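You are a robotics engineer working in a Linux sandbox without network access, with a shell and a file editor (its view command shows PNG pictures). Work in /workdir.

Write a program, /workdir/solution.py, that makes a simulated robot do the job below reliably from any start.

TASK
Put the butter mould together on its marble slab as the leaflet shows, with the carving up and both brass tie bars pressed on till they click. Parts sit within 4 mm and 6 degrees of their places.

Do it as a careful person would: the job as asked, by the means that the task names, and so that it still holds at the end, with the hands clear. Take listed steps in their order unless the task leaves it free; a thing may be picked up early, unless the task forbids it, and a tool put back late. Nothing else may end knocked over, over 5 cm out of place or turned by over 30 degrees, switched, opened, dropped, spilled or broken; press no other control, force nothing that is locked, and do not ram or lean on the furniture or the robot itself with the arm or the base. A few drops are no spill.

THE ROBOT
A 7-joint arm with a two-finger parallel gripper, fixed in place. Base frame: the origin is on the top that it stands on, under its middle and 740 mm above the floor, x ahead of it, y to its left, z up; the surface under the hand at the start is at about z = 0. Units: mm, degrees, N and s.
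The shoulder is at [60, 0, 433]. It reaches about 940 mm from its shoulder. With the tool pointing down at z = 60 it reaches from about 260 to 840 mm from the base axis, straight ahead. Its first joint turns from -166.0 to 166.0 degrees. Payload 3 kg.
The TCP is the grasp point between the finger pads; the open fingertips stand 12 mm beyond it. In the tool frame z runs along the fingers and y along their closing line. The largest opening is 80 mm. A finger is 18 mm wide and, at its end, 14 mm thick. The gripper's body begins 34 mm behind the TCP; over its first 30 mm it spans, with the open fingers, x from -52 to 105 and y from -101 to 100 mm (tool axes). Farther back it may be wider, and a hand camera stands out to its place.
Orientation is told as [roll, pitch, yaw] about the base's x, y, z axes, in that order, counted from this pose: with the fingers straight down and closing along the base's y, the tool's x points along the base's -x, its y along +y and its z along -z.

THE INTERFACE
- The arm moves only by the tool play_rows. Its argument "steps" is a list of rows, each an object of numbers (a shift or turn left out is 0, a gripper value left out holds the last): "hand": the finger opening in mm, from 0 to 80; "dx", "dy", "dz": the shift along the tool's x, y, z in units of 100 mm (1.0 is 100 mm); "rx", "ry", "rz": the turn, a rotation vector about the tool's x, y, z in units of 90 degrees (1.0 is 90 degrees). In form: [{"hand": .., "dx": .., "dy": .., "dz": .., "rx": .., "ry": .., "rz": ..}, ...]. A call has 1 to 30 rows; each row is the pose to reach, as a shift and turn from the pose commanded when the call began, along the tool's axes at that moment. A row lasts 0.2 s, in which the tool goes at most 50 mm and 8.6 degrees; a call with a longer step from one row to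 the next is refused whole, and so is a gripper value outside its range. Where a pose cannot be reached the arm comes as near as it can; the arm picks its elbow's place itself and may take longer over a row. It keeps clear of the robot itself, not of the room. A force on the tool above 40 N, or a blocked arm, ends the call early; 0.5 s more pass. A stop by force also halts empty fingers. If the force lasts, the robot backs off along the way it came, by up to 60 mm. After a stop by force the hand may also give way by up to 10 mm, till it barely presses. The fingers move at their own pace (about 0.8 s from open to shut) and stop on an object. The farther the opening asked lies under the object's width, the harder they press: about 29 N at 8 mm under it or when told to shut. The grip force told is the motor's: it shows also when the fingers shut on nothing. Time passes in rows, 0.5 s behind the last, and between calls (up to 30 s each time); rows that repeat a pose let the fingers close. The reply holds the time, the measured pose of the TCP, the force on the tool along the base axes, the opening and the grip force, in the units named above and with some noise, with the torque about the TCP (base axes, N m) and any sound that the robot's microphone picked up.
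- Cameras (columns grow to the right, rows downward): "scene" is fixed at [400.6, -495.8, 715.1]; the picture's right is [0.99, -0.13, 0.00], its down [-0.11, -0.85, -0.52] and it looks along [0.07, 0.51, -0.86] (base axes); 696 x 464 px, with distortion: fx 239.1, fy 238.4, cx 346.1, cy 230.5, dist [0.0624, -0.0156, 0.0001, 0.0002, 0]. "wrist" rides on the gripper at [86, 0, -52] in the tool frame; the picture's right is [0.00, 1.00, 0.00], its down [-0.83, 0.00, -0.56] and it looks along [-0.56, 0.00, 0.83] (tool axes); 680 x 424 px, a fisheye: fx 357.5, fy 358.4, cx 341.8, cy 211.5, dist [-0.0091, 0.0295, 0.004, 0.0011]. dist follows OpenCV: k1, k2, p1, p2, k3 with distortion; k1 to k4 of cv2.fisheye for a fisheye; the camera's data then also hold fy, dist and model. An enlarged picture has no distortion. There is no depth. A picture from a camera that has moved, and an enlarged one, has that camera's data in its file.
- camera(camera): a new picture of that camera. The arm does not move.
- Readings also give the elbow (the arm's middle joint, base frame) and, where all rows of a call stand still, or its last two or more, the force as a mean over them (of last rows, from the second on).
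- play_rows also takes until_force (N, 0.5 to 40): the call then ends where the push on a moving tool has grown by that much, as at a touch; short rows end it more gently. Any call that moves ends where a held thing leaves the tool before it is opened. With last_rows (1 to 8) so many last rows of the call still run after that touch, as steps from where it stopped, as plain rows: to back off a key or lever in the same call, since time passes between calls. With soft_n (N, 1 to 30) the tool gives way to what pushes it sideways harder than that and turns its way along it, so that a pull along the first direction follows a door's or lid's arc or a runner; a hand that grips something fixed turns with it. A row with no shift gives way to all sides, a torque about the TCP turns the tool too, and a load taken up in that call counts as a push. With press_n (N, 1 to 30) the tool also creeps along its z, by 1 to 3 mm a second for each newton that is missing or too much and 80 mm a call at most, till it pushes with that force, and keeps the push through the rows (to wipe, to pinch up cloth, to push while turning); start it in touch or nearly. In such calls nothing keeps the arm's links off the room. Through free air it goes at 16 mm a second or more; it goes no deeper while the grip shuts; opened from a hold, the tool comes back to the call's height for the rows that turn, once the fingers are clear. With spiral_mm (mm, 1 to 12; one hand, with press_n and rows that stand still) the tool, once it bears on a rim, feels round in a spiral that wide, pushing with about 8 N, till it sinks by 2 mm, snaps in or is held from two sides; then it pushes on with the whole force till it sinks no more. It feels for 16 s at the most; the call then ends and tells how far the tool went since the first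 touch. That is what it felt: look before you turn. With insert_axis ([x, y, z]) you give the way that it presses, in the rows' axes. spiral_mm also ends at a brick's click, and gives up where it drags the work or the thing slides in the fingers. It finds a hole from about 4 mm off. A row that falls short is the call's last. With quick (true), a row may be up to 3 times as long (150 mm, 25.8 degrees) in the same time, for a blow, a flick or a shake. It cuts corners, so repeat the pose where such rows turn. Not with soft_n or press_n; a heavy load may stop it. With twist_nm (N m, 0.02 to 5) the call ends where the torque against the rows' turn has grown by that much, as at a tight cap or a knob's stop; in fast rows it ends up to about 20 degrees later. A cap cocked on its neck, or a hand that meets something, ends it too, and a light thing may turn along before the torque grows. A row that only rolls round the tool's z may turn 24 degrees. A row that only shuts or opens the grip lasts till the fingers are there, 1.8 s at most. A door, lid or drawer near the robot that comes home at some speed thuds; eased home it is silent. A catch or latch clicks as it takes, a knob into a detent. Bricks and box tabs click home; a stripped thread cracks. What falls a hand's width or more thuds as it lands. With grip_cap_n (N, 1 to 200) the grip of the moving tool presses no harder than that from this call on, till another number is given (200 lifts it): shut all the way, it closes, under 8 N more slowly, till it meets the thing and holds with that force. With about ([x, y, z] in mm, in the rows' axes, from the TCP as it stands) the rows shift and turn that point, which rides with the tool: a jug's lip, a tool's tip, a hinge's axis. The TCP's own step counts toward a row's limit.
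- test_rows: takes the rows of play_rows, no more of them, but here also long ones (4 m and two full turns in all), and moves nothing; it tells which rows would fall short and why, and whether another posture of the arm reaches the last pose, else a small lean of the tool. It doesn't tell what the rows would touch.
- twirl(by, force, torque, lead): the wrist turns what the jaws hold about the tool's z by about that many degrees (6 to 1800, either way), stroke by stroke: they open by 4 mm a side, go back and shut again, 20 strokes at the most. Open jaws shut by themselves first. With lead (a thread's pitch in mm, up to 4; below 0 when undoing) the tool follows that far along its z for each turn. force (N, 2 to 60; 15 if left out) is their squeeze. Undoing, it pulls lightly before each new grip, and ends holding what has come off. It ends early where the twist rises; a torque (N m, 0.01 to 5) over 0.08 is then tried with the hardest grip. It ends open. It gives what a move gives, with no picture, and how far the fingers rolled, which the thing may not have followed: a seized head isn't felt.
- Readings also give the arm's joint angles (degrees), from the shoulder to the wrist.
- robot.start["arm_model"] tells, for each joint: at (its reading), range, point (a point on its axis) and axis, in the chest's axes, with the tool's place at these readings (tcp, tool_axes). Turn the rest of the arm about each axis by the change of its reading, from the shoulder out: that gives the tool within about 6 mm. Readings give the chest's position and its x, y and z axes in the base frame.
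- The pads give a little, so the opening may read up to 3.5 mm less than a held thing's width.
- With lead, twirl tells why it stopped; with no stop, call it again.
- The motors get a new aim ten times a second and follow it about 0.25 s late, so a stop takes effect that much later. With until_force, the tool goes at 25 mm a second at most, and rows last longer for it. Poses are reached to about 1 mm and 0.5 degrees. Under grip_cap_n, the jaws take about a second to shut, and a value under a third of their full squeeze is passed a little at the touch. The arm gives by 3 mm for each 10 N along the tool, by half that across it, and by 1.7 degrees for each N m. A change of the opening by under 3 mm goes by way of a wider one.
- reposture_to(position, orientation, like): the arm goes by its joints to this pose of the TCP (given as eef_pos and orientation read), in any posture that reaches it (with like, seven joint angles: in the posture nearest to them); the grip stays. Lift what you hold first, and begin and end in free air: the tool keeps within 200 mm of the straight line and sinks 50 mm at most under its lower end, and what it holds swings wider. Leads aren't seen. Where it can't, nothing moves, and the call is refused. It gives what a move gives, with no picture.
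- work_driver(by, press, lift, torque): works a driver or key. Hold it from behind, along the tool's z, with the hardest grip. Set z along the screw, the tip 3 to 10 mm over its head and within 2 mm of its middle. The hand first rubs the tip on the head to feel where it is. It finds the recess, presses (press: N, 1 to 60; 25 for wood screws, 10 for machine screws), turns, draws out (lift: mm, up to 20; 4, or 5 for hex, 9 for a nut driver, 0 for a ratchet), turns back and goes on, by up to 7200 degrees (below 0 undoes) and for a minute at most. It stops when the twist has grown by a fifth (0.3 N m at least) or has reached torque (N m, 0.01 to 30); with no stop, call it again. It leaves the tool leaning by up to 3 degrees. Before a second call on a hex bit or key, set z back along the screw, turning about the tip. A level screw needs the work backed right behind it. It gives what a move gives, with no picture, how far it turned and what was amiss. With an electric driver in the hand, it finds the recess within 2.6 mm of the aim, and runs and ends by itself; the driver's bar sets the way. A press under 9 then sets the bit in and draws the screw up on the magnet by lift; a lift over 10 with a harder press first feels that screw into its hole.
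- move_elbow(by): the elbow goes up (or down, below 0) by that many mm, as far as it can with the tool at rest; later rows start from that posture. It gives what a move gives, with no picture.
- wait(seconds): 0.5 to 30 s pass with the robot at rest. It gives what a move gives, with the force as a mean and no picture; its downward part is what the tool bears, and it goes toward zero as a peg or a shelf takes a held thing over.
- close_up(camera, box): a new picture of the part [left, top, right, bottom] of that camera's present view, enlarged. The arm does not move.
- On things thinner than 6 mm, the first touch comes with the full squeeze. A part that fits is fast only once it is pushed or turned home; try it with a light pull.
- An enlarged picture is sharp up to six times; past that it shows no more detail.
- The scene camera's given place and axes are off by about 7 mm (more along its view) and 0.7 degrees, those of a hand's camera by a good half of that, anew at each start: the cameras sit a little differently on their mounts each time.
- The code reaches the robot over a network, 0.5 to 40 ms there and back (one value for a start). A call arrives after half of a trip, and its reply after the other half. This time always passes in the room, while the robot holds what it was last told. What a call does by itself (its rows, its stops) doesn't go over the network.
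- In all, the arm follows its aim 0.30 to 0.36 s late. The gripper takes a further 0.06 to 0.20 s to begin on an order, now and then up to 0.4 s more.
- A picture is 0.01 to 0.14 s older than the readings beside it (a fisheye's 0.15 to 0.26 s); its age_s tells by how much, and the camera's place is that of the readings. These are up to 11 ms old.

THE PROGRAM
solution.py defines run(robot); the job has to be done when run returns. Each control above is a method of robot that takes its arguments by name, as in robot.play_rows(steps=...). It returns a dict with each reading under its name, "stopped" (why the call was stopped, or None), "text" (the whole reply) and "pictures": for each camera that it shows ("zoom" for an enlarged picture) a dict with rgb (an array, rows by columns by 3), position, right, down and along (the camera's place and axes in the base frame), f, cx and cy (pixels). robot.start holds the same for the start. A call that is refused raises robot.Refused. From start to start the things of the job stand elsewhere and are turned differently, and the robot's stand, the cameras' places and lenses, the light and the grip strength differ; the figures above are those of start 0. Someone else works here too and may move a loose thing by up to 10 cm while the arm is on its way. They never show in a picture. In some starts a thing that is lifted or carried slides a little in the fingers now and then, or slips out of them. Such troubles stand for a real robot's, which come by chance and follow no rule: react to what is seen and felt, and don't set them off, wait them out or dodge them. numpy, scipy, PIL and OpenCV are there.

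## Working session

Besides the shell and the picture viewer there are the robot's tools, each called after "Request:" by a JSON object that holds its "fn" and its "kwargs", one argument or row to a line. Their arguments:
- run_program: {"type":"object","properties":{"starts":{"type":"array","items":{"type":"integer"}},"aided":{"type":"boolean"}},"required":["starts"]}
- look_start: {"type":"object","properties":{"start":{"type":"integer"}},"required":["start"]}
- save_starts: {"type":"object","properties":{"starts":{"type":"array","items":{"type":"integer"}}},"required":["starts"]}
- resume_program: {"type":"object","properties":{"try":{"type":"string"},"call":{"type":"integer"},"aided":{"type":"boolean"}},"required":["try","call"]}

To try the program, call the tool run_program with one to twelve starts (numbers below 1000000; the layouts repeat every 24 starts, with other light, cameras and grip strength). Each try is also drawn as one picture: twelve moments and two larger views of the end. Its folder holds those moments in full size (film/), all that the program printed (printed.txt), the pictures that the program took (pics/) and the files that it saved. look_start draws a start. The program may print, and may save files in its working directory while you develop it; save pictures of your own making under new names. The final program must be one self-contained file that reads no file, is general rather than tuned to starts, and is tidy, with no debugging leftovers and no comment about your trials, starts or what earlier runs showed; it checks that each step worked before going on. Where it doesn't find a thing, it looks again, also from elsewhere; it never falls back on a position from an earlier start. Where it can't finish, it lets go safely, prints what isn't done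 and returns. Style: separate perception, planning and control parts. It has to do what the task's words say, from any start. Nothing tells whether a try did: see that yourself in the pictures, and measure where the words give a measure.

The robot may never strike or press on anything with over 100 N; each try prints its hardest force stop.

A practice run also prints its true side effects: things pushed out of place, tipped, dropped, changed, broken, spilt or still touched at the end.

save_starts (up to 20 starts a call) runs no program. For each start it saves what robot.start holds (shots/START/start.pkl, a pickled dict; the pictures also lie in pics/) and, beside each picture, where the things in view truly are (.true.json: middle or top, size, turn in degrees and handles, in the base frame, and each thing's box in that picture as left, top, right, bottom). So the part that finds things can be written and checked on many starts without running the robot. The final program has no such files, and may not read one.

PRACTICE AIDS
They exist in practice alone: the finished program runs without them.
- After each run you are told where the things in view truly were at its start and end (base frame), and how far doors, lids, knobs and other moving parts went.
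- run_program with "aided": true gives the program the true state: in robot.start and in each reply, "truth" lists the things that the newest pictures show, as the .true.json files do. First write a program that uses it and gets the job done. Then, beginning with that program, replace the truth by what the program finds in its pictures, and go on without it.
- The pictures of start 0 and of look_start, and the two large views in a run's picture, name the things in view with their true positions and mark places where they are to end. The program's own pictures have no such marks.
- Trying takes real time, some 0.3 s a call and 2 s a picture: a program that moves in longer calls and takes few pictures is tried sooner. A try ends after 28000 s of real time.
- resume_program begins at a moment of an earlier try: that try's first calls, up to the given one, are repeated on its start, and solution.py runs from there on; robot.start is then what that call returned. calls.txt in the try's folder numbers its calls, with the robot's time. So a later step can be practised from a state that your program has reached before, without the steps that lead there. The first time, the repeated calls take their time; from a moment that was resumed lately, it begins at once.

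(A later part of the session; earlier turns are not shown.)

```bash
cd /workdir && cat src/e_planning.py
```

```text
# ======================================================================================
# Planning: kinematics, clearance, grasps and routes
# ======================================================================================

HOVER = 85.0            # how far before a part the hand stops for its last look
GATE = 6.0              # how far above the entry of its seat a part is lined up
CRUISE = 100.0          # no loose thing on the table stands as high as this
STEEPEST = 72.0         # how far the fingers may lean while a part is turned over
RELEASE = 10.0          # how much wider than a part the fingers open to let it go


class Kinematics:
    LINK_RADIUS = 62.0
    HAND, WRIST = 207.0, 88.0                       # how far behind and beside the TCP the middle of the wrist is
    TWIST = np.array([0, 0, 1, 0, 0.6, 0, 0])       # how much each joint counts as a twist of the arm
    JOINT_MARGIN = np.array([4, 3, 4, 30, 4, 4, 6])

    def __init__(self, start):
        model = start["arm_model"]
        chest = shift(*start["chest position"])
        chest[:3, :3] = np.transpose(start["chest axes"])
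        tool = shift(*model["tcp"])
        tool[:3, :3] = np.transpose(model["tool_axes"])
        self.tool = chest @ tool
        self.rest = np.array(model["at"], float)
        self.points = transform(chest, model["point"])
        self.axes = unit(model["axis"]) @ chest[:3, :3].T
        self.low, self.high = np.transpose(model["range"]) + np.array([[1], [-1]]) * self.JOINT_MARGIN
        self.high[3] = model["range"][3][1] - 1
        self.shoulder = self.points[0]
        self.middle_twist = -(self.low[6] + self.high[6]) / 2

    def forward(self, joints):
        """The tool's pose, and a point on and the direction of each joint's axis."""
        chain, points, axes = np.eye(4), [], []
        for point, axis, angle in zip(self.points, self.axes, joints - self.rest):
            points.append(chain[:3, :3] @ point + chain[:3, 3])
            axes.append(chain[:3, :3] @ axis)
            step = turn(*(angle * axis))
            step[:3, 3] = point - step[:3, :3] @ point
            chain = chain @ step
        return chain @ self.tool, np.array(points), np.array(axes)

    def bearing(self, point):
        return np.degrees(np.arctan2(point[1] - self.shoulder[1], point[0] - self.shoulder[0]))

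    def spot(self, bearing, radius):
        return self.shoulder * (1, 1, 0) + radius * turn(z=bearing)[:3, 0]

    def twist(self, pose):
        """How far the tool is turned about the vertical, counted from the bearing."""
        heading = np.degrees(np.arctan2(-pose[1, 0] - pose[0, 1], pose[1, 1] - pose[0, 0]))
        return self.middle_twist + wrap(heading - self.bearing(pose[:3, 3]) - self.middle_twist)

    def polar(self, pose):
        """Bearing, radius and height of the tool, its twist, and its lean."""
        bearing, twist = self.bearing(pose[:3, 3]), self.twist(pose)
        lean = rotation_vector(turn(z=-bearing - twist) @ pose @ TOOL_DOWN)[:2]
        return np.r_[bearing, np.linalg.norm((pose[:3, 3] - self.shoulder)[:2]), pose[2, 3], twist, lean]

    def cartesian(self, polar):
        bearing, radius, height, twist, *lean = polar
        return flat_pose(*self.spot(bearing, radius)[:2], height, bearing + twist) @ turn(*lean) @ TOOL_DOWN

    def arc(self, start, end):
        """Poses, one row apart, from one polar place to another."""
        bearing, radius, height, twist, *lean = end - start
        way = np.linalg.norm([np.radians(bearing) * max(start[1], end[1]), radius, height])
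        swing = np.linalg.norm([bearing + twist, *lean])
        count = int(np.ceil(max(way / 30, swing / 7, abs(twist) / 12, abs(bearing) / 5) - 0.02))
        return [self.cartesian(polar) for polar in np.linspace(start, end, count + 1)[1:]]

    def wrist_turn(self, pose):
        """How far the last joint is from the middle of its range at this pose of the tool."""
        return abs(self.twist(pose) - self.middle_twist)

    def may_reach(self, pose):
        """A quick test that rules out poses that are much too far away, or twisted too far."""
        wrist = transform(pose, (0, 0, -self.HAND)) - self.shoulder
        along = wrist @ pose[:3, 2]
        across = np.linalg.norm(wrist - along * pose[:3, 2]) - self.WRIST
        return np.hypot(along, across) < 722 and self.wrist_turn(pose) < 160

    def solve(self, pose):
        """Joint angles for a pose, with the elbow and the forearm little twisted; None if it is out of reach."""
        polar = self.polar(pose)
        joints = np.clip([polar[0], 20, 0, 130, 0, 25, -polar[3]], self.low, self.high)
        for iteration in range(30):
            tool, points, axes = self.forward(joints)
            error = np.r_[(pose[:3, 3] - tool[:3, 3]) / 300, cv2.Rodrigues(pose[:3, :3] @ tool[:3, :3].T)[0].ravel()]
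            if iteration > 2 and np.linalg.norm(error) < 1e-3:
                folded = joints[3] > 170
                return joints if abs(joints[4]) < (50 if folded else 100) else None
            jacobian = np.r_[np.cross(axes, tool[:3, 3] - points).T / 300, axes.T]
            ease = 1 / (1 + 4 * self.TWIST)
            for _ in range(2):
                relax = -ease * 4 * self.TWIST * np.radians(joints) * (iteration < 10)
                step = relax + ease * (jacobian.T @ np.linalg.solve(jacobian * ease @ jacobian.T + 1e-5 * np.eye(6),
                                                                    error - jacobian @ relax))
                ease[((joints <= self.low) & (step < 0)) | ((joints >= self.high) & (step > 0))] = 0
            step *= min(1, 0.3 / max(np.abs(step).max(), 1e-9))
            joints = np.clip(joints + np.degrees(step), self.low, self.high)
        return None

    def link_points(self, joints):
        """Points along the middle of the forearm and the wrist."""
        _, points, axes = self.forward(joints)
        return np.r_[np.linspace(points[3], points[4], 6), [points[6] - 60 * axes[6], points[6] - 110 * axes[6]]]


@dataclass
class Handling:
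    """How a kind of part may be held, where it belongs, and from how high its seat is entered.

    The first height and the first offset are the preferred ones; a positive offset is toward the camera's end.
    """
    heights: tuple
    offsets: tuple
    entry: float
    seats: list
    yaws: tuple = (0, 180)
    rolls: tuple = (0,)
    pressing: tuple = (0,)      # where along it a part is pressed home


def either_way(xs, z, yaw):
    return [flat_pose(x, 0, z, yaw + flip) for x in xs for flip in (0, 180)]


PITCHES = (0, 10, -10, 20, -20, 30, -30, 40, -40)
ROLLS = (0, 4, -4, 8, -8, 12, -12, 16, -16, 20, -20, 24, -24)
HANDLING = {
    PLATE: Handling((15,), (0, 15, -15, 30, -30), 7, either_way([0], SLAB_TOP, 0)),
    SIDE: Handling((38, 48), (12, -12, 30, -30, 42, -42, 74, -74), POST_TOP - SLAB_TOP,
                   [flat_pose(0, -POST_Y, SLAB_TOP, 0), flat_pose(0, POST_Y, SLAB_TOP, 180)], rolls=ROLLS,
                   pressing=(0, -40, 40)),
    END: Handling((40, 46, 52), (-12, 0, 12), BOARD_HEIGHT,
                  either_way([-GROOVE_X, GROOVE_X], SLAB_TOP, 90), rolls=ROLLS),
    BAR: Handling((15,), (0, 12, -12, 24, -24), POST_TOP - SLAB_TOP - BOARD_HEIGHT,
                  either_way([-POST_X, POST_X], SLAB_TOP + BOARD_HEIGHT, 90)),
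    PRESS: Handling((KNOB_HEIGHT,), (0,), BOARD_HEIGHT - PLATE_HEIGHT + BAR.size[2],
                    either_way([0], SLAB_TOP + PLATE_HEIGHT, 0), yaws=tuple(range(0, 360, 45))),
}


def width_at(shape, grip):
    """How wide a part is between the fingers."""
    return 2 * KNOB_RADIUS - 1 if shape.knob else shape.size[np.abs(grip[:3, 1]).argmax()]


def headroom(shape, rest, grip):
    """By how much the hand could be lower, and still keep clear of the table, when it holds a part at a rest."""
    tool = rest @ grip
    lean = np.radians(lean_of(tool))
    wrist = tool[2, 3] + Kinematics.HAND * np.cos(lean) - Kinematics.WRIST * np.sin(lean)
    return min(wrist - Kinematics.LINK_RADIUS - 4, lowest(moved(HAND_BODY, tool)) - 5,
               lowest(moved(finger_blocks(width_at(shape, grip) + RELEASE), tool)) - 1)


def pinches(shape):
    """Frames on a part whose y runs along a line that the fingers can span."""
    if shape.knob:
        return [flat_pose(0, 0, KNOB_HEIGHT, yaw) for yaw in (0, 90)]

    def spots(size):
        offsets = [size / 4 if size > 80 else size / 2 + 2] + ([size / 2 - 12] if size > 30 else [])
        return [0] + offsets + [-offset for offset in offsets]

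    frames = []
    for heading in (turn(), turn(z=90), turn(x=90)):
        length, width, height = np.abs(shape.size @ heading[:3, :3])
        if width < WIDEST - 10:
            frames += [shape.middle() @ heading @ shift(x, 0, z) for x in spots(length) for z in spots(height)]
    return frames


def top_face(shape, pose):
    """The frame, in the part's own, of the middle of the face that is uppermost, and that face's two half sizes."""
    heading = min(HEADINGS, key=lambda heading: -(pose @ heading)[2, 2])
    half = np.abs(shape.size @ heading[:3, :3]) / 2
    return shape.middle() @ heading @ shift(z=half[2]), half[:2]


@dataclass
class Grasp:
    """`closing` is the tool's pose in the part's frame as the fingers close, `grip` that once the part hangs."""
    part: Thing
    closing: np.ndarray
    grip: np.ndarray
    awkwardness: float

    def width(self):
        return width_at(self.part.shape, self.grip)

    def opening(self):
        return min(self.width() + 20 + 0.4 * gap(self.closing, self.grip)[1], WIDEST)

    def pick(self):
        return self.part.pose @ self.closing

    def hover(self):
        return self.pick() @ shift(z=-HOVER)


@dataclass
class Slide:
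    """The shut fingertips go to the pose `touch` in a part's frame, and move it along by `step`."""
    part: Thing
    touch: np.ndarray
    step: np.ndarray
    on_top: bool        # whether they press on the part and draw it, or push it from the side

    def hover(self):
        return shift(z=40) @ self.part.pose @ self.touch


@contextmanager
def supposing(owner, **values):
    """Gives some attributes other values for a while."""
    before = {name: getattr(owner, name) for name in values}
    vars(owner).update(values)
    try:
        yield
    finally:
        vars(owner).update(before)


def first(items):
    return next((item for item in items if item is not None), None)


def camera_pose(target, distance, yaw, pitch, spin):
    """The tool's pose at which the camera has the target in the part of its picture that the fingers leave free.

    `spin` turns the hand about the line of sight.
    """
    aim = CAMERA @ turn(x=8) @ shift(z=distance)
    heading = turn(z=yaw) @ turn(y=pitch) @ TOOL_DOWN @ turn(*spin * aim[:3, 2])
    return shift(*target) @ heading @ shift(*-aim[:3, 3])


class Clearance:
    """Tells where the hand, with a given opening and load, can be and go among given obstacles."""

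    def __init__(self, kinematics, obstacles, opening, load=()):
        self.kinematics = kinematics
        self.obstacles = obstacles
        self.fingers = finger_blocks(opening)
        self.load = list(load)

    def fits(self, pose, margin):
        fingers, body, solid = moved(self.fingers, pose), moved(HAND_BODY, pose), self.obstacles + ROBOT_FOOT
        return (separation(body, solid + [TABLE]) > margin + 2 and separation(fingers, [TABLE]) > 1
                and separation(fingers + moved(self.load, pose), solid) > margin)

    def links_clear(self, joints):
        points = self.kinematics.link_points(joints)
        return all(block.distance(points).min() > Kinematics.LINK_RADIUS for block in self.obstacles + [TABLE])

    def posture(self, pose):
        joints = self.kinematics.solve(pose) if self.kinematics.may_reach(pose) else None
        return joints if joints is not None and self.links_clear(joints) else None

    def roomy_posture(self, pose):
        """A posture that leaves room to the robot's own body; None if there is none."""
        joints = self.posture(pose) if separation(moved(HAND_BODY, pose), ROBOT_FOOT) > 35 else None
        return joints if joints is not None and joints[3] < 169 else None

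    def can_pass(self, poses, margin):
        return (all(self.kinematics.may_reach(pose) and self.fits(pose, margin) for pose in poses)
                and all(self.posture(pose) is not None for pose in poses))

    def can_glide(self, corners):
        """Whether the hand can go straight from corner to corner."""
        poses = []
        for start, end in zip(corners, corners[1:]):
            distance, angle = gap(start, end)
            shares = np.linspace(0, 1, int(np.ceil(max(distance / 20, angle / 10))) + 1)[1:]
            poses += [blend(start, end, share) for share in shares]
        return self.can_pass(poses, 0.5)

    def outward(self, pose):
        return unit((pose[:3, 3] - self.kinematics.shoulder) * (1, 1, 0))

    def lowest(self, pose):
        return lowest(moved(self.fingers + self.load + HAND_BODY, pose))

    def way_out(self, pose):
        """The corners of a short way from a pose to a roomy one above the things; None if there is none."""
        rise = max(CRUISE - self.lowest(pose), 0)
        if rise < 3 and self.roomy_posture(pose) is not None:
            return [pose]
        moves = itertools.product((0, 25, 50, 80, 110, 150, 200, -40, -90), (0, 40, 90), (0, 40, -40))
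        for out, up, swerve in sorted(moves, key=lambda move: np.abs(move).sum()):
            end = shift(*(out * turn(z=swerve)[:3, :3] @ self.outward(pose) + (rise + up) * UP)) @ pose
            if self.fits(end, 10) and self.roomy_posture(end) is not None:
                ways = ([pose, shift(z=share * rise) @ pose, end] for share in (1.0, 0.6, 0.0))
                way = first(filter(self.can_glide, ways))
                if way is not None:
                    return way
        return None

    def sidestep(self, pose):
        """A pose, if there is one, a little nearer to the middle of the arm's range."""
        radius, height = self.kinematics.polar(pose)[1:3]
        out, up = np.clip((460 - radius, 350 - height), -60, 60)
        steps = (shift(*(share * out * self.outward(pose) + up * UP)) @ pose for share in (1, 0))
        return [step for step in steps if self.fits(step, 10)][:1]

    def route(self, start, end):
        """The poses, one row apart, of the lowest clear way round the shoulder between two roomy poses; else None."""
        ends = [self.kinematics.polar(start), self.kinematics.polar(end)]
        for height, radius in itertools.product((0, 150, 200, 260, 340, 420, 500), (None, 440, 340, 540)):
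            corners = np.repeat(ends, 2, axis=0)
            for corner in corners[1:3]:
                corner[1:3] = radius or corner[1], max(corner[2], height)
            poses = [pose for leg in zip(corners, corners[1:]) for pose in self.kinematics.arc(*leg)]
            if (all(self.is_airy(pose, start, end) for pose in poses[:-1])
< truncated lines 321-338 >
...bearing(target)) < 60 and abs(bearing) < 135
                    and lean_of(pose) < 46 and self.lowest(pose) > CRUISE + 15 and self.fits(pose, 25)
                    and not any(block.hides((pose @ CAMERA)[:3, 3], target[None], 0)[0] for block in ROBOT_FOOT)
                    and self.roomy_posture(pose) is not None):
                return pose
        return None


class Planner:
    """Chooses grasps, seats and places for the parts."""

    def __init__(self, kinematics, scene):
        self.kinematics = kinematics
        self.scene = scene
        self.shunned = []       # poses of the tool that it was kept from reaching

    def clearance(self, opening, *without, load=()):
        return Clearance(self.kinematics, self.scene.obstacles(*without), opening, load)

    def is_shunned(self, pose):
        return any(is_near(pose, other, 20, 12) for other in self.shunned)

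    # ---- grasps

    def upright_grasps(self, part):
        """All ways of holding an upright part from above, the plainest first."""
        handling, grasps = HANDLING[part.shape], []
        far = np.linalg.norm((part.pose[:3, 3] - self.kinematics.shoulder)[:2]) > 700
        for height, offset, yaw, pitch, roll in itertools.product(
                handling.heights, handling.offsets, handling.yaws, PITCHES, handling.rolls if far else (0,)):
            rise = 9 * abs(np.sin(np.radians(pitch))) * (height < 2 * FINGERTIP)
            centre = turn(z=yaw) @ shift(-offset, 0, height + rise)
            grip = centre @ turn(y=pitch) @ TOOL_DOWN
            awkwardness = (abs(offset - handling.offsets[0]) / 3 + abs(pitch) + 3 * abs(roll)
                           + height - handling.heights[0] + self.kinematics.wrist_turn(part.pose @ grip) / 60)
            grasps.append(Grasp(part, centre @ turn(x=roll) @ turn(y=pitch) @ TOOL_DOWN, grip, awkwardness))
        return sorted(grasps, key=lambda grasp: grasp.awkwardness) if part.attitude() == UPRIGHT else []

    def turning_grasps(self, part, goal):
        """All ways of holding a part so that it can be put down in the attitude `goal`, or a better one."""
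        shape, grasps = part.shape, []
        floor = max(lowest(part.blocks()), 0) + 2
        rests = [rest for rest in RESTS[shape] if attitude(shape, rest) <= goal]
        for pinch in (pinch for pinch in pinches(shape) if abs((part.pose @ pinch)[2, 1]) < 0.6):
            upward = unit((part.pose @ pinch)[2, :3] * (1, 0, 1))
            lever = np.linalg.norm((inverse(shape.middle()) @ pinch)[:3, 3])
            for angle, flip in itertools.product(range(0, 360, 5), (0, 180)):
                heading = turn(y=angle) @ turn(z=flip)
                tool = part.pose @ pinch @ heading
                if lean_of(tool) > STEEPEST:
                    continue
                tips = moved(finger_blocks(width_at(shape, pinch) + 12)[::3], tool)
                grip = pinch @ shift(*max(floor - lowest(tips), 0) * upward) @ heading
                rest = first(rest for rest in rests
                             if lean_of(rest @ grip) <= STEEPEST and headroom(shape, rest, grip) > 0.5)
                if rest is not None and self.holds_well(shape, grip):
                    leans = lean_of(tool) + 1.5 * max(lean_of(rest @ grip) - 45, 0)
                    cramped = 3 * max(8 - headroom(shape, rest, grip), 0)
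                    grasps.append(Grasp(part, grip, grip, 200 * attitude(shape, rest) + leans + cramped + lever / 3))
        return sorted(grasps, key=lambda grasp: grasp.awkwardness)

    @staticmethod
    def holds_well(shape, grip):
        """Whether enough of the finger pads lies on the part, and the hand's body keeps clear of it."""
        pad = transform(grip, [(x, 0, z) for x in (-7, 0, 7) for z in (11, 7, 3, -1)])
        covered = np.min([block.distance(pad) for block in shape.blocks], axis=0) < 0
        return covered.sum() >= 4 and separation(moved(HAND_BODY, grip), shape.blocks) > 3

    def can_pick(self, grasp, margin=3.0):
        pick = grasp.pick()
        path = [pick, pick @ shift(z=-HOVER / 2), grasp.hover(), shift(z=HOVER) @ pick]
        clearance = self.clearance(grasp.opening(), grasp.part)
        return (not self.is_shunned(pick) and clearance.can_pass(path, margin)
                and all(clearance.way_out(pose) for pose in path[2:]))

    def grasp_for_seat(self, part, limit=None):
        """The plainest grasp with which the part can also be put in; None if there is none."""
        return first(grasp for grasp in self.upright_grasps(part)[:limit]
                     if self.can_pick(grasp) and self.seat_for(part, grasp.grip) is not None)

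    def grasp_to_right(self, part, limit=None):
        """The plainest grasp with which a fallen part can be put down nearer to upright; None if there is none."""
        return first(filter(self.can_pick, self.turning_grasps(part, part.attitude() - 1)[:limit]))

    def grasp_to_advance(self, part, limit=None):
        return (self.grasp_for_seat if part.attitude() == UPRIGHT else self.grasp_to_right)(part, limit)

    def any_grasp(self, part):
        for margin in (3.0, 1.0):
            grasps = self.upright_grasps(part) + self.turning_grasps(part, LYING)
            grasp = first(grasp for grasp in grasps if self.can_pick(grasp, margin))
            if grasp is not None:
                return grasp
        return None

    # ---- seats and places

    def can_set(self, part, grip, place, entry):
        """Whether a part held so can be lowered to a place, and the hand be drawn away again."""
        path = [shift(z=height) @ place @ grip for height in np.linspace(0, max(entry + GATE, 30), 3)]
        clearance = self.clearance(width_at(part.shape, grip) + RELEASE, part)
        laden = self.clearance(width_at(part.shape, grip), part, load=moved(part.shape.blocks, inverse(grip)))
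        return not self.is_shunned(path[0]) and clearance.can_pass(path, 0.5) and laden.way_out(path[-1]) is not None

    def can_put_down(self, part, grip, place):
        """The same for a place on the table, which the hand leaves backward."""
        with supposing(part, pose=place):
            return self.can_pick(Grasp(part, grip, grip, 0)) and self.can_set(part, grip, place, HOVER)

    def free_seats(self, shape):
        return [seat for seat in HANDLING[shape].seats if self.scene.is_free(seat, shape)]

    def seat_for(self, part, grip):
        """A free seat, the nearer first, that the part can be put into with this grip; None if there is none."""
        slab = self.scene.slab.pose
        seats = sorted(self.free_seats(part.shape), key=lambda seat: (
            round(np.linalg.norm((slab @ seat)[:2, 3])), self.kinematics.wrist_turn(slab @ seat @ grip)))
        return first(seat for seat in seats
                     if lean_of(grip) < 46 and self.can_set(part, grip, slab @ seat, HANDLING[part.shape].entry))

    def seat_under(self, part):
        """The free seat into which a loose part has fallen; None if there is none."""
        for seat in self.free_seats(part.shape):
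            offset = inverse(self.scene.slab.pose @ seat) @ part.pose
            if is_near(shift(z=offset[2, 3]), offset, 5, 10) and offset[2, 3] < HANDLING[part.shape].entry - 3:
                return seat
        return None

    def places(self, part, grip, rest, away_from):
        """Free, roomy places on the table where a held part can be put down on one of its rests, the nearest first."""
        obstacles, now = self.scene.obstacles(part) + ROBOT_FOOT, self.kinematics.twist(part.pose @ grip)
        spots = itertools.starmap(self.kinematics.spot, itertools.product(range(-110, 111, 6), range(330, 700, 45)))
        for spot in sorted(spots, key=lambda spot: np.linalg.norm(spot[:2] - part.pose[:2, 3])):
            if (away_from is None or np.linalg.norm(spot - away_from) > 260) and self.scene.is_table(spot[None]):
                places = [flat_pose(*spot, yaw) @ rest for yaw in range(0, 360, 30)]
                for place in sorted(places, key=lambda place: abs(self.kinematics.twist(place @ grip) - now)):
                    blocks = moved(part.shape.blocks, place)
                    if (self.scene.is_table(corners_of(blocks)) and separation(blocks, obstacles) > 45
                            and self.can_put_down(part, grip, place)):
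                        yield place

    def parking(self, part, grip, away_from=None):
        """A place for a held part, if possible one from which it can go on toward its seat; None if there is none."""
        shape = part.shape
        rests = [rest for rest in RESTS[shape] if lean_of(rest @ grip) < STEEPEST + 5 and headroom(shape, rest, grip) > -2]
        for rest in rests + [shape.resting(shift(*-part.pose[:3, 3]) @ part.pose)]:
            rest, places = shift(z=max(0.5 - headroom(shape, rest, grip), 0)) @ rest, []
            for place in itertools.islice(self.places(part, grip, rest, away_from), 40):
                places.append(place)
                with supposing(part, pose=shape.righted(levelled(shape, place))):
                    if self.grasp_to_advance(part, limit=30) is not None:
                        return place
            if places:
                return places[0]
        return None

    # ---- parts that cannot be grasped where they are

    def touches(self, part, spots):
        """Poses in a part's frame, the most upright first, with the shut fingertips on spots of its top."""
        clearance, (face, _) = self.clearance(0, part), top_face(part.shape, part.pose)
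        if part.shape.knob:
            face = shift(z=KNOB_HEIGHT + 12.5)
        poses = [(abs(pitch) + np.linalg.norm(spot) / 4, face @ flat_pose(*spot, 0, yaw) @ turn(y=pitch) @ TOOL_DOWN
                  @ shift(9 * np.sign(pitch), 0, -FINGERTIP))
                 for spot, pitch, yaw in itertools.product(spots, PITCHES, range(0, 360, 15))]
        poses.sort(key=lambda entry: entry[0] + self.kinematics.wrist_turn(part.pose @ entry[1]) / 30)
        for _, touch in poses:
            path = [shift(z=height) @ part.pose @ touch for height in (-3, 40)]
            if not self.is_shunned(path[0]) and clearance.can_pass(path, 2.0) and clearance.way_out(path[-1]):
                yield touch

    def pull(self, part):
        """The shortest pull that frees a part that lies flat on the table; None if there is none."""
        blocks, (_, half) = part.blocks(), top_face(part.shape, part.pose)
        if lowest(blocks) > 2 or corners_of(blocks)[:, 2].max() > 22:
            return None
        spots = {(along * half[0], across * half[1] * (half[1] > 20))
                 for along in (0, 0.4, -0.4, 0.72, -0.72) for across in (0, 0.5, -0.5)}
        touches = list(itertools.islice(self.touches(part, sorted(spots)), 12))
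        clearance, start = self.clearance(0, part), part.pose
        for distance, heading in itertools.product((30, 50, 75, 100, 130, 165) if touches else (), range(0, 360, 20)):
            step = shift(*(distance * turn(z=heading)[:3, 0]))
            sweep = [blend(start, step @ start, share) for share in np.linspace(0.2, 1.05, 6)]
            if not (self.scene.is_table(corners_of(moved(blocks, step)))
                    and min(separation(moved(part.shape.blocks, pose), clearance.obstacles) for pose in sweep) > 8):
                continue
            with supposing(part, pose=blend(start, step @ start, 0.85)):
                freed = self.grasp_to_advance(part, limit=24) is not None
            for touch in touches if freed else ():
                if clearance.can_pass([pose @ touch for pose in sweep] + [shift(z=40) @ step @ start @ touch], 2.0):
                    return Slide(part, touch, step, True)
        return None

    def push(self, part):
        """The shortest push that gets a part well away from what it leans on or lies close to; else None."""
        clearance, blocks, middle = self.clearance(0, part), part.blocks(), part.middle()
        ways = [sign * unit(axis * (1, 1, 0)) for axis in part.pose[:3, :3].T if abs(axis[2]) < 0.9 for sign in (1, -1)]
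        heights = (max(middle[2] - 5, 3), corners_of(blocks)[:, 2].max() - 8)
        for distance, way in itertools.product((45, 70, 110, 160), ways):
            sweep = [moved(blocks, shift(*share * distance * way)) for share in np.linspace(0.1, 1, 10)]
            room = [separation(swept, clearance.obstacles + ROBOT_FOOT) for swept in sweep]
            if min(room) < -2 or room[-1] < 35 or not self.scene.is_table(corners_of(sweep[-1])):
                continue
            for height, pitch, yaw in itertools.product(heights, PITCHES, range(0, 360, 90)):
                tool = flat_pose(*middle[:2], height, np.degrees(np.arctan2(way[1], way[0])) + yaw)
                tool = tool @ turn(y=pitch) @ TOOL_DOWN @ shift(9 * np.sign(pitch), 0, -FINGERTIP)
                starts = (shift(*-back * way) @ tool for back in range(10, 200, 3))
                start = first(pose for pose in starts if separation(moved(clearance.fingers, pose), blocks) > 4)
                step = shift(*(distance + 4) * way)
                path = [shift(z=40) @ start, start, blend(start, step @ start, 0.5), step @ start]
                if (not self.is_shunned(start) and self.clearance(0).can_pass(path[:2], 1.0)
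                        and clearance.can_glide(path + [step @ path[0]]) and self.clearance(0).way_out(path[0])):
                    return Slide(part, inverse(part.pose) @ start, step, False)
        return None

    def way_to_take(self, part):
        """A grasp or a slide that gets a part nearer to being built in; None if there is none."""
        return self.grasp_to_advance(part) or self.any_grasp(part) or self.pull(part) or self.push(part)

    def blocker(self, part):
        """The grasp of a neighbour that has to be put aside before the part can be taken; None if none helps."""
        near = sorted((other for other in self.scene.loose() if other is not part),
                      key=lambda other: np.linalg.norm(other.middle() - part.middle()))[:3]
        for group in (group for size in (1, 2, 3) for group in itertools.combinations(near, size)):
            with supposing(self.scene, parts=[other for other in self.scene.parts if other not in group]):
                helps = self.way_to_take(part) is not None
            grasp = first(map(self.any_grasp, group)) if helps else None
            if grasp is not None:
                return grasp
        return None

    def survey_poses(self, twist):
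        """Two arcs of high views over the whole table; a different `twist` looks from elsewhere."""
        arcs = ((380, 32, (-75, -25, 25, 75)), (470, 8, (88, 53, 18, -18, -53, -88)))
        for radius, pitch, bearings in arcs:
            for bearing in np.array(bearings) + twist:
                eye = self.kinematics.spot(bearing, radius) + 500 * UP
                yield shift(*eye) @ turn(z=bearing + 2 * twist) @ turn(y=pitch) @ TOOL_DOWN @ shift(*-CAMERA[:3, 3])
```

```bash
cd /workdir && cat src/f_control.py
```

```text
# ======================================================================================
# Control
# ======================================================================================


class Trouble(Exception):
    """A step did not work."""


class Slip(Trouble):
    """The held part has left the fingers."""


class Arm:
    """The robot's own controls, in terms of poses."""

    ROW_TURN = 7.0
    ROWS = 30

    def __init__(self, robot):
        self.robot = robot
        self.clicks = 0
        self.read(robot.start)

    def read(self, reply):
        self.pose = shift(*reply["eef_pos"])
        self.pose[:3, :3] = Rotation.from_euler("xyz", reply["orientation"], degrees=True).as_matrix()
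        self.pose = self.pose @ TOOL_DOWN
        self.joints = np.array(reply["joint angles"], float)
        self.opening = reply["opening"]
        self.stopped = reply.get("stopped")
        sounds = " ".join(line for line in reply["text"].splitlines() if line.startswith("heard"))
        self.clicks += sounds.count("snap") + sounds.count("click")

    def rest(self, seconds=0.5):
        self.read(self.robot.wait(seconds=seconds))

    def picture(self):
        self.rest()
        return self.robot.camera(camera="wrist")["pictures"]["wrist"]

    def enlarged(self, box):
        return self.robot.close_up(camera="wrist", box=box)["pictures"]["zoom"]

    def play(self, steps, hand=None, **options):
        """Runs rows, given as poses in the tool's present frame."""
        rows = []
        for step in steps:
            values = np.r_[step[:3, 3] / 100, rotation_vector(step) / 90]
            rows.append(dict(zip(("dx", "dy", "dz", "rx", "ry", "rz"), values.tolist())))
            if hand is not None:
                rows[-1]["hand"] = float(hand)
        self.read(self.robot.play_rows(steps=rows, **options))

    def grip(self, opening):
        self.play([np.eye(4)] * 4, min(opening, WIDEST))

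    def glide(self, target, stride=15.0, **options):
        """Goes straight to the target, `stride` mm a row; tells whether it got there without being stopped."""
        while True:
            step = inverse(self.pose) @ target
            distance, angle = gap(self.pose, target)
            count = int(np.ceil(max(distance / stride, angle / min(self.ROW_TURN, stride), 1)))
            self.play([blend(np.eye(4), step, (row + 1) / count) for row in range(min(count, self.ROWS))], **options)
            left = gap(self.pose, target)[0]
            if self.stopped or (left < 6 and count <= self.ROWS) or left > distance - stride:
                return not self.stopped and left < 6

    def follow(self, poses):
        """Goes through poses that are one row apart; tells whether it got to the end."""
        for leg in np.array_split(poses, -(-len(poses) // 24)) if poses else ():
            self.play([inverse(self.pose) @ pose for pose in leg])
            if self.stopped or not is_near(self.pose, leg[-1], 6, 1.4):
                return False
        return True

    def settle(self, target, tolerance, **options):
        """Takes out the error that joint friction leaves after a move; tells whether nothing stopped it."""
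        for _ in range(6):
            if is_near(self.pose, target, tolerance, 0.7 * tolerance):
                break
            if not self.glide(blend(self.pose, target, 0.7), 4, **options):
                return False
        return True

    def swing(self, pose, joints):
        """Goes by the joints; tells whether the robot agreed to."""
        orientation = Rotation.from_matrix((pose @ TOOL_DOWN)[:3, :3]).as_euler("xyz", degrees=True)
        try:
            self.read(self.robot.reposture_to(position=pose[:3, 3].tolist(), orientation=orientation.tolist(),
                                              like=joints.tolist()))
        except self.robot.Refused:
            return False
        return True

    def vertical(self):
        """The way down, in the tool's frame."""
        return -self.pose[2, :3]


class Hand:
    """Moves about, looks, and takes and puts parts; it knows what it holds."""

    def __init__(self, robot, scene, planner):
        self.arm = Arm(robot)
        self.scene = scene
        self.planner = planner
        self.lens = Lens()
        self.held = None        # the part between the fingers
        self.grip = None        # the tool's pose in that part's frame

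    def load(self):
        return moved(self.held.shape.blocks, inverse(self.grip)) if self.held else []

    def clearance(self):
        return self.planner.clearance(self.arm.opening, self.held, load=self.load())

    def check_hold(self):
        """Keeps the held part's pose up to date, and notices when it is gone."""
        if self.held:
            self.held.pose = self.arm.pose @ inverse(self.grip)
            if self.arm.opening < 0.6 * width_at(self.held.shape, self.grip):
                part, self.held = self.held, None
                self.scene.forget(part)
                self.arm.grip(0)
                raise Slip(f"the {part.shape.name} slipped out of the fingers")

    # ---- moving

    def check_way(self, arrived):
        if not arrived:
            self.arm.rest()
        self.check_hold()
        if not arrived:
            raise Trouble("the hand was held up on its way")

    def move(self, target, stride=15.0, **options):
        self.check_way(self.arm.glide(target, stride, **options))

    def settle(self, target, tolerance):
        self.check_way(self.arm.settle(target, tolerance, until_force=8))

    def rise(self, height):
        self.move(shift(z=height) @ self.arm.pose, 8)

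    def back_off(self):
        self.move(self.arm.pose @ shift(z=-HOVER), 8)

    def set_opening(self, opening):
        """Sets the empty fingers; if something is in their way, they first get clear of it."""
        self.arm.grip(opening)
        if self.arm.opening > opening + 3:
            self.arm.grip(self.arm.opening + RELEASE)
            self.back_off()
            self.arm.grip(opening)

    def travel(self, goal):
        """Goes to a pose by a way that keeps clear of the known things."""
        clearance = self.clearance()
        way_in = clearance.way_out(goal)
        if way_in is None:
            raise Trouble("there is no way to the next pose")
        if is_near(self.arm.pose, goal, 60, 25) and clearance.can_glide([self.arm.pose, goal]):
            way_in = [goal, goal]
        else:
            self.cruise(way_in[-1], clearance)
        for corner in way_in[-2::-1]:
            if not is_near(self.arm.pose, corner, 2, 1):
                self.move(corner, 10, **({"until_force": 12} if clearance.lowest(corner) < CRUISE - 5 else {}))

    def cruise(self, pose, clearance):
        """Gets out into the open and goes to a roomy pose."""
        for attempt in range(4):
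            way_out = clearance.way_out(self.arm.pose) or [self.arm.pose, shift(z=40) @ self.arm.pose]
            for corner in way_out[1:] + (clearance.sidestep(way_out[-1]) if attempt else []):
                if not is_near(self.arm.pose, corner, 2, 1):
                    self.arm.glide(corner, 15)
                    self.check_hold()
            route = clearance.route(self.arm.pose, pose)
            arrived = route is not None and self.arm.follow(route)
            self.check_way(not (route and self.arm.stopped))
            self.straighten(clearance)
            if arrived:
                return
        raise Trouble("the arm finds no way")

    def straighten(self, clearance):
        """Takes out, in small steps and with the tool at rest, the twist that the arm gathers as it follows rows."""
        pose, joints = self.arm.pose, clearance.posture(self.arm.pose)
        count = 0 if joints is None else int(np.abs(joints - self.arm.joints).max() / 30 + 0.5)
        for like in np.linspace(self.arm.joints, joints, count + 1)[1:] if count else ():
            self.arm.swing(pose, like)
            self.check_hold()

    # ---- looking

    def look(self):
        picture = self.arm.picture()
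        self.check_hold()
        return View(picture, self.lens, moved(finger_blocks(self.arm.opening), self.arm.pose) + ROBOT_FOOT)

    def look_closely(self, view, points):
        """An enlargement of the part of the present view that shows the points."""
        pixels = view.project(points)
        low = np.maximum(pixels.min(axis=0) - 12, 0)
        high = np.minimum(pixels.max(axis=0) + 12, (view.width, view.height))
        return View(self.arm.enlarged([int(value) for value in (*low, *high)]), self.lens, view.covers)

    def look_from(self, pose):
        self.travel(pose)
        return self.look().behind(moved(self.load(), self.arm.pose))

    def look_at(self, target, distance, swerve=0.0, pitch=10.0):
        """A view of a point from about this distance, or None; the heading is counted from the way outward."""
        bearing = self.planner.kinematics.bearing(target)
        pose = self.clearance().viewpoint(target, distance, bearing + swerve, pitch)
        return None if pose is None else self.look_from(pose)

    def look_at_held(self):
        """Measures how the held part sits between the fingers; gives the view."""
        view = self.look()
        if self.scene.locate_held(self.held, self.arm.pose, [view]):
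            self.grip = inverse(self.held.pose) @ self.arm.pose
        return view

    # ---- handling parts

    def take(self, grasp):
        """From its hover pose, grasps a part and lifts it."""
        part, pick = grasp.part, grasp.pick()
        self.move(pick @ shift(z=-0.6 * HOVER), 5, until_force=8)
        self.settle(pick @ shift(z=-0.6 * HOVER), 1.2)
        self.move(pick, 3, until_force=6)
        self.settle(pick, 0.8)
        self.arm.grip(0)
        if abs(self.arm.opening - grasp.width()) > 4:
            self.arm.grip(max(grasp.opening(), self.arm.opening + RELEASE))
            self.scene.forget(part)
            self.back_off()
            raise Trouble(f"the fingers missed the {part.shape.name}")
        error = inverse(pick) @ self.arm.pose
        self.held, self.grip = part, grasp.grip @ shift(error[0, 3], 0, error[2, 3])
        self.move(shift(z=25) @ self.arm.pose, 4)
        self.move(shift(z=HOVER) @ pick, 10)

    def let_go(self):
        part, self.held = self.held, None
        self.arm.grip(width_at(part.shape, self.grip) + RELEASE)

    def lower(self, target, depth, stride, force):
        """Goes straight down till the hand is `depth` under the target, or meets something; tells the height left."""
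        start = (self.arm.pose - target)[2, 3]
        for height in np.linspace(start, -depth, int(np.ceil(abs(start + depth) / (12 * stride))) + 1)[1:]:
            aim = blend(shift(z=target[2, 3] - self.arm.pose[2, 3]) @ self.arm.pose, target, 0.6)
            self.arm.glide(shift(z=height) @ aim, stride, until_force=force)
            self.check_hold()
            if self.arm.stopped:
                break
        return (self.arm.pose - target)[2, 3]

    def feel_in(self):
        """Feels for the opening under the held part."""
        self.arm.play([np.eye(4)] * 3, press_n=5, spiral_mm=3.5, insert_axis=self.arm.vertical().tolist())
        self.check_hold()

    def put_down(self, place):
        """From above it, sets the held part down at a place on the table."""
        part, target = self.held, place @ self.grip
        self.lower(shift(z=10) @ target, 0, 5, 5)
        if not self.arm.stopped:
            self.settle(shift(z=10) @ target, 0.6)
            self.lower(target, 10, 1.0, 3)
        height = (self.arm.pose - target)[2, 3]
        self.let_go()
        part.pose = part.shape.righted(levelled(part.shape, place))
        if abs(height) > 4 or lowest(part.blocks()) > 0.5 or np.abs(part.pose[2, :3]).max() < 0.999:
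            self.scene.forget(part)
        self.back_off()

    def slide(self, slide):
        """From its hover pose, moves a part along the table with the shut fingertips."""
        touch = slide.part.pose @ slide.touch
        self.move(shift(z=10) @ touch, 4, until_force=6)
        if slide.on_top:
            self.lower(touch, 6, 1.0, 4)
            down, step = 3 * self.arm.vertical(), self.arm.pose[:3, :3].T @ slide.step[:3, 3]
            shares = np.r_[0, np.linspace(0, 1, min(Arm.ROWS - 1, int(np.linalg.norm(step) / 3) + 2))]
            self.arm.play([shift(*down + share * step) for share in shares])
        else:
            self.move(touch, 2, until_force=4)
            self.arm.glide(slide.step @ touch, 3, until_force=8)
            self.arm.glide(shift(*-4 * unit(slide.step[:3, 3])) @ self.arm.pose, 2)
        slide.part.pose = slide.step @ slide.part.pose
        self.scene.forget(slide.part)
        self.rise(40)

    def press_on(self, touch, force):
        """Presses with the shut fingertips where the pose `touch` has them; tells how far above it they stopped."""
        self.set_opening(0)
        self.travel(shift(z=40) @ touch)
        self.lower(shift(z=12) @ touch, 0, 3, 5)
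        height = self.lower(touch, 12, 1.2, force)
        self.rise(40 - height)
        return height
```

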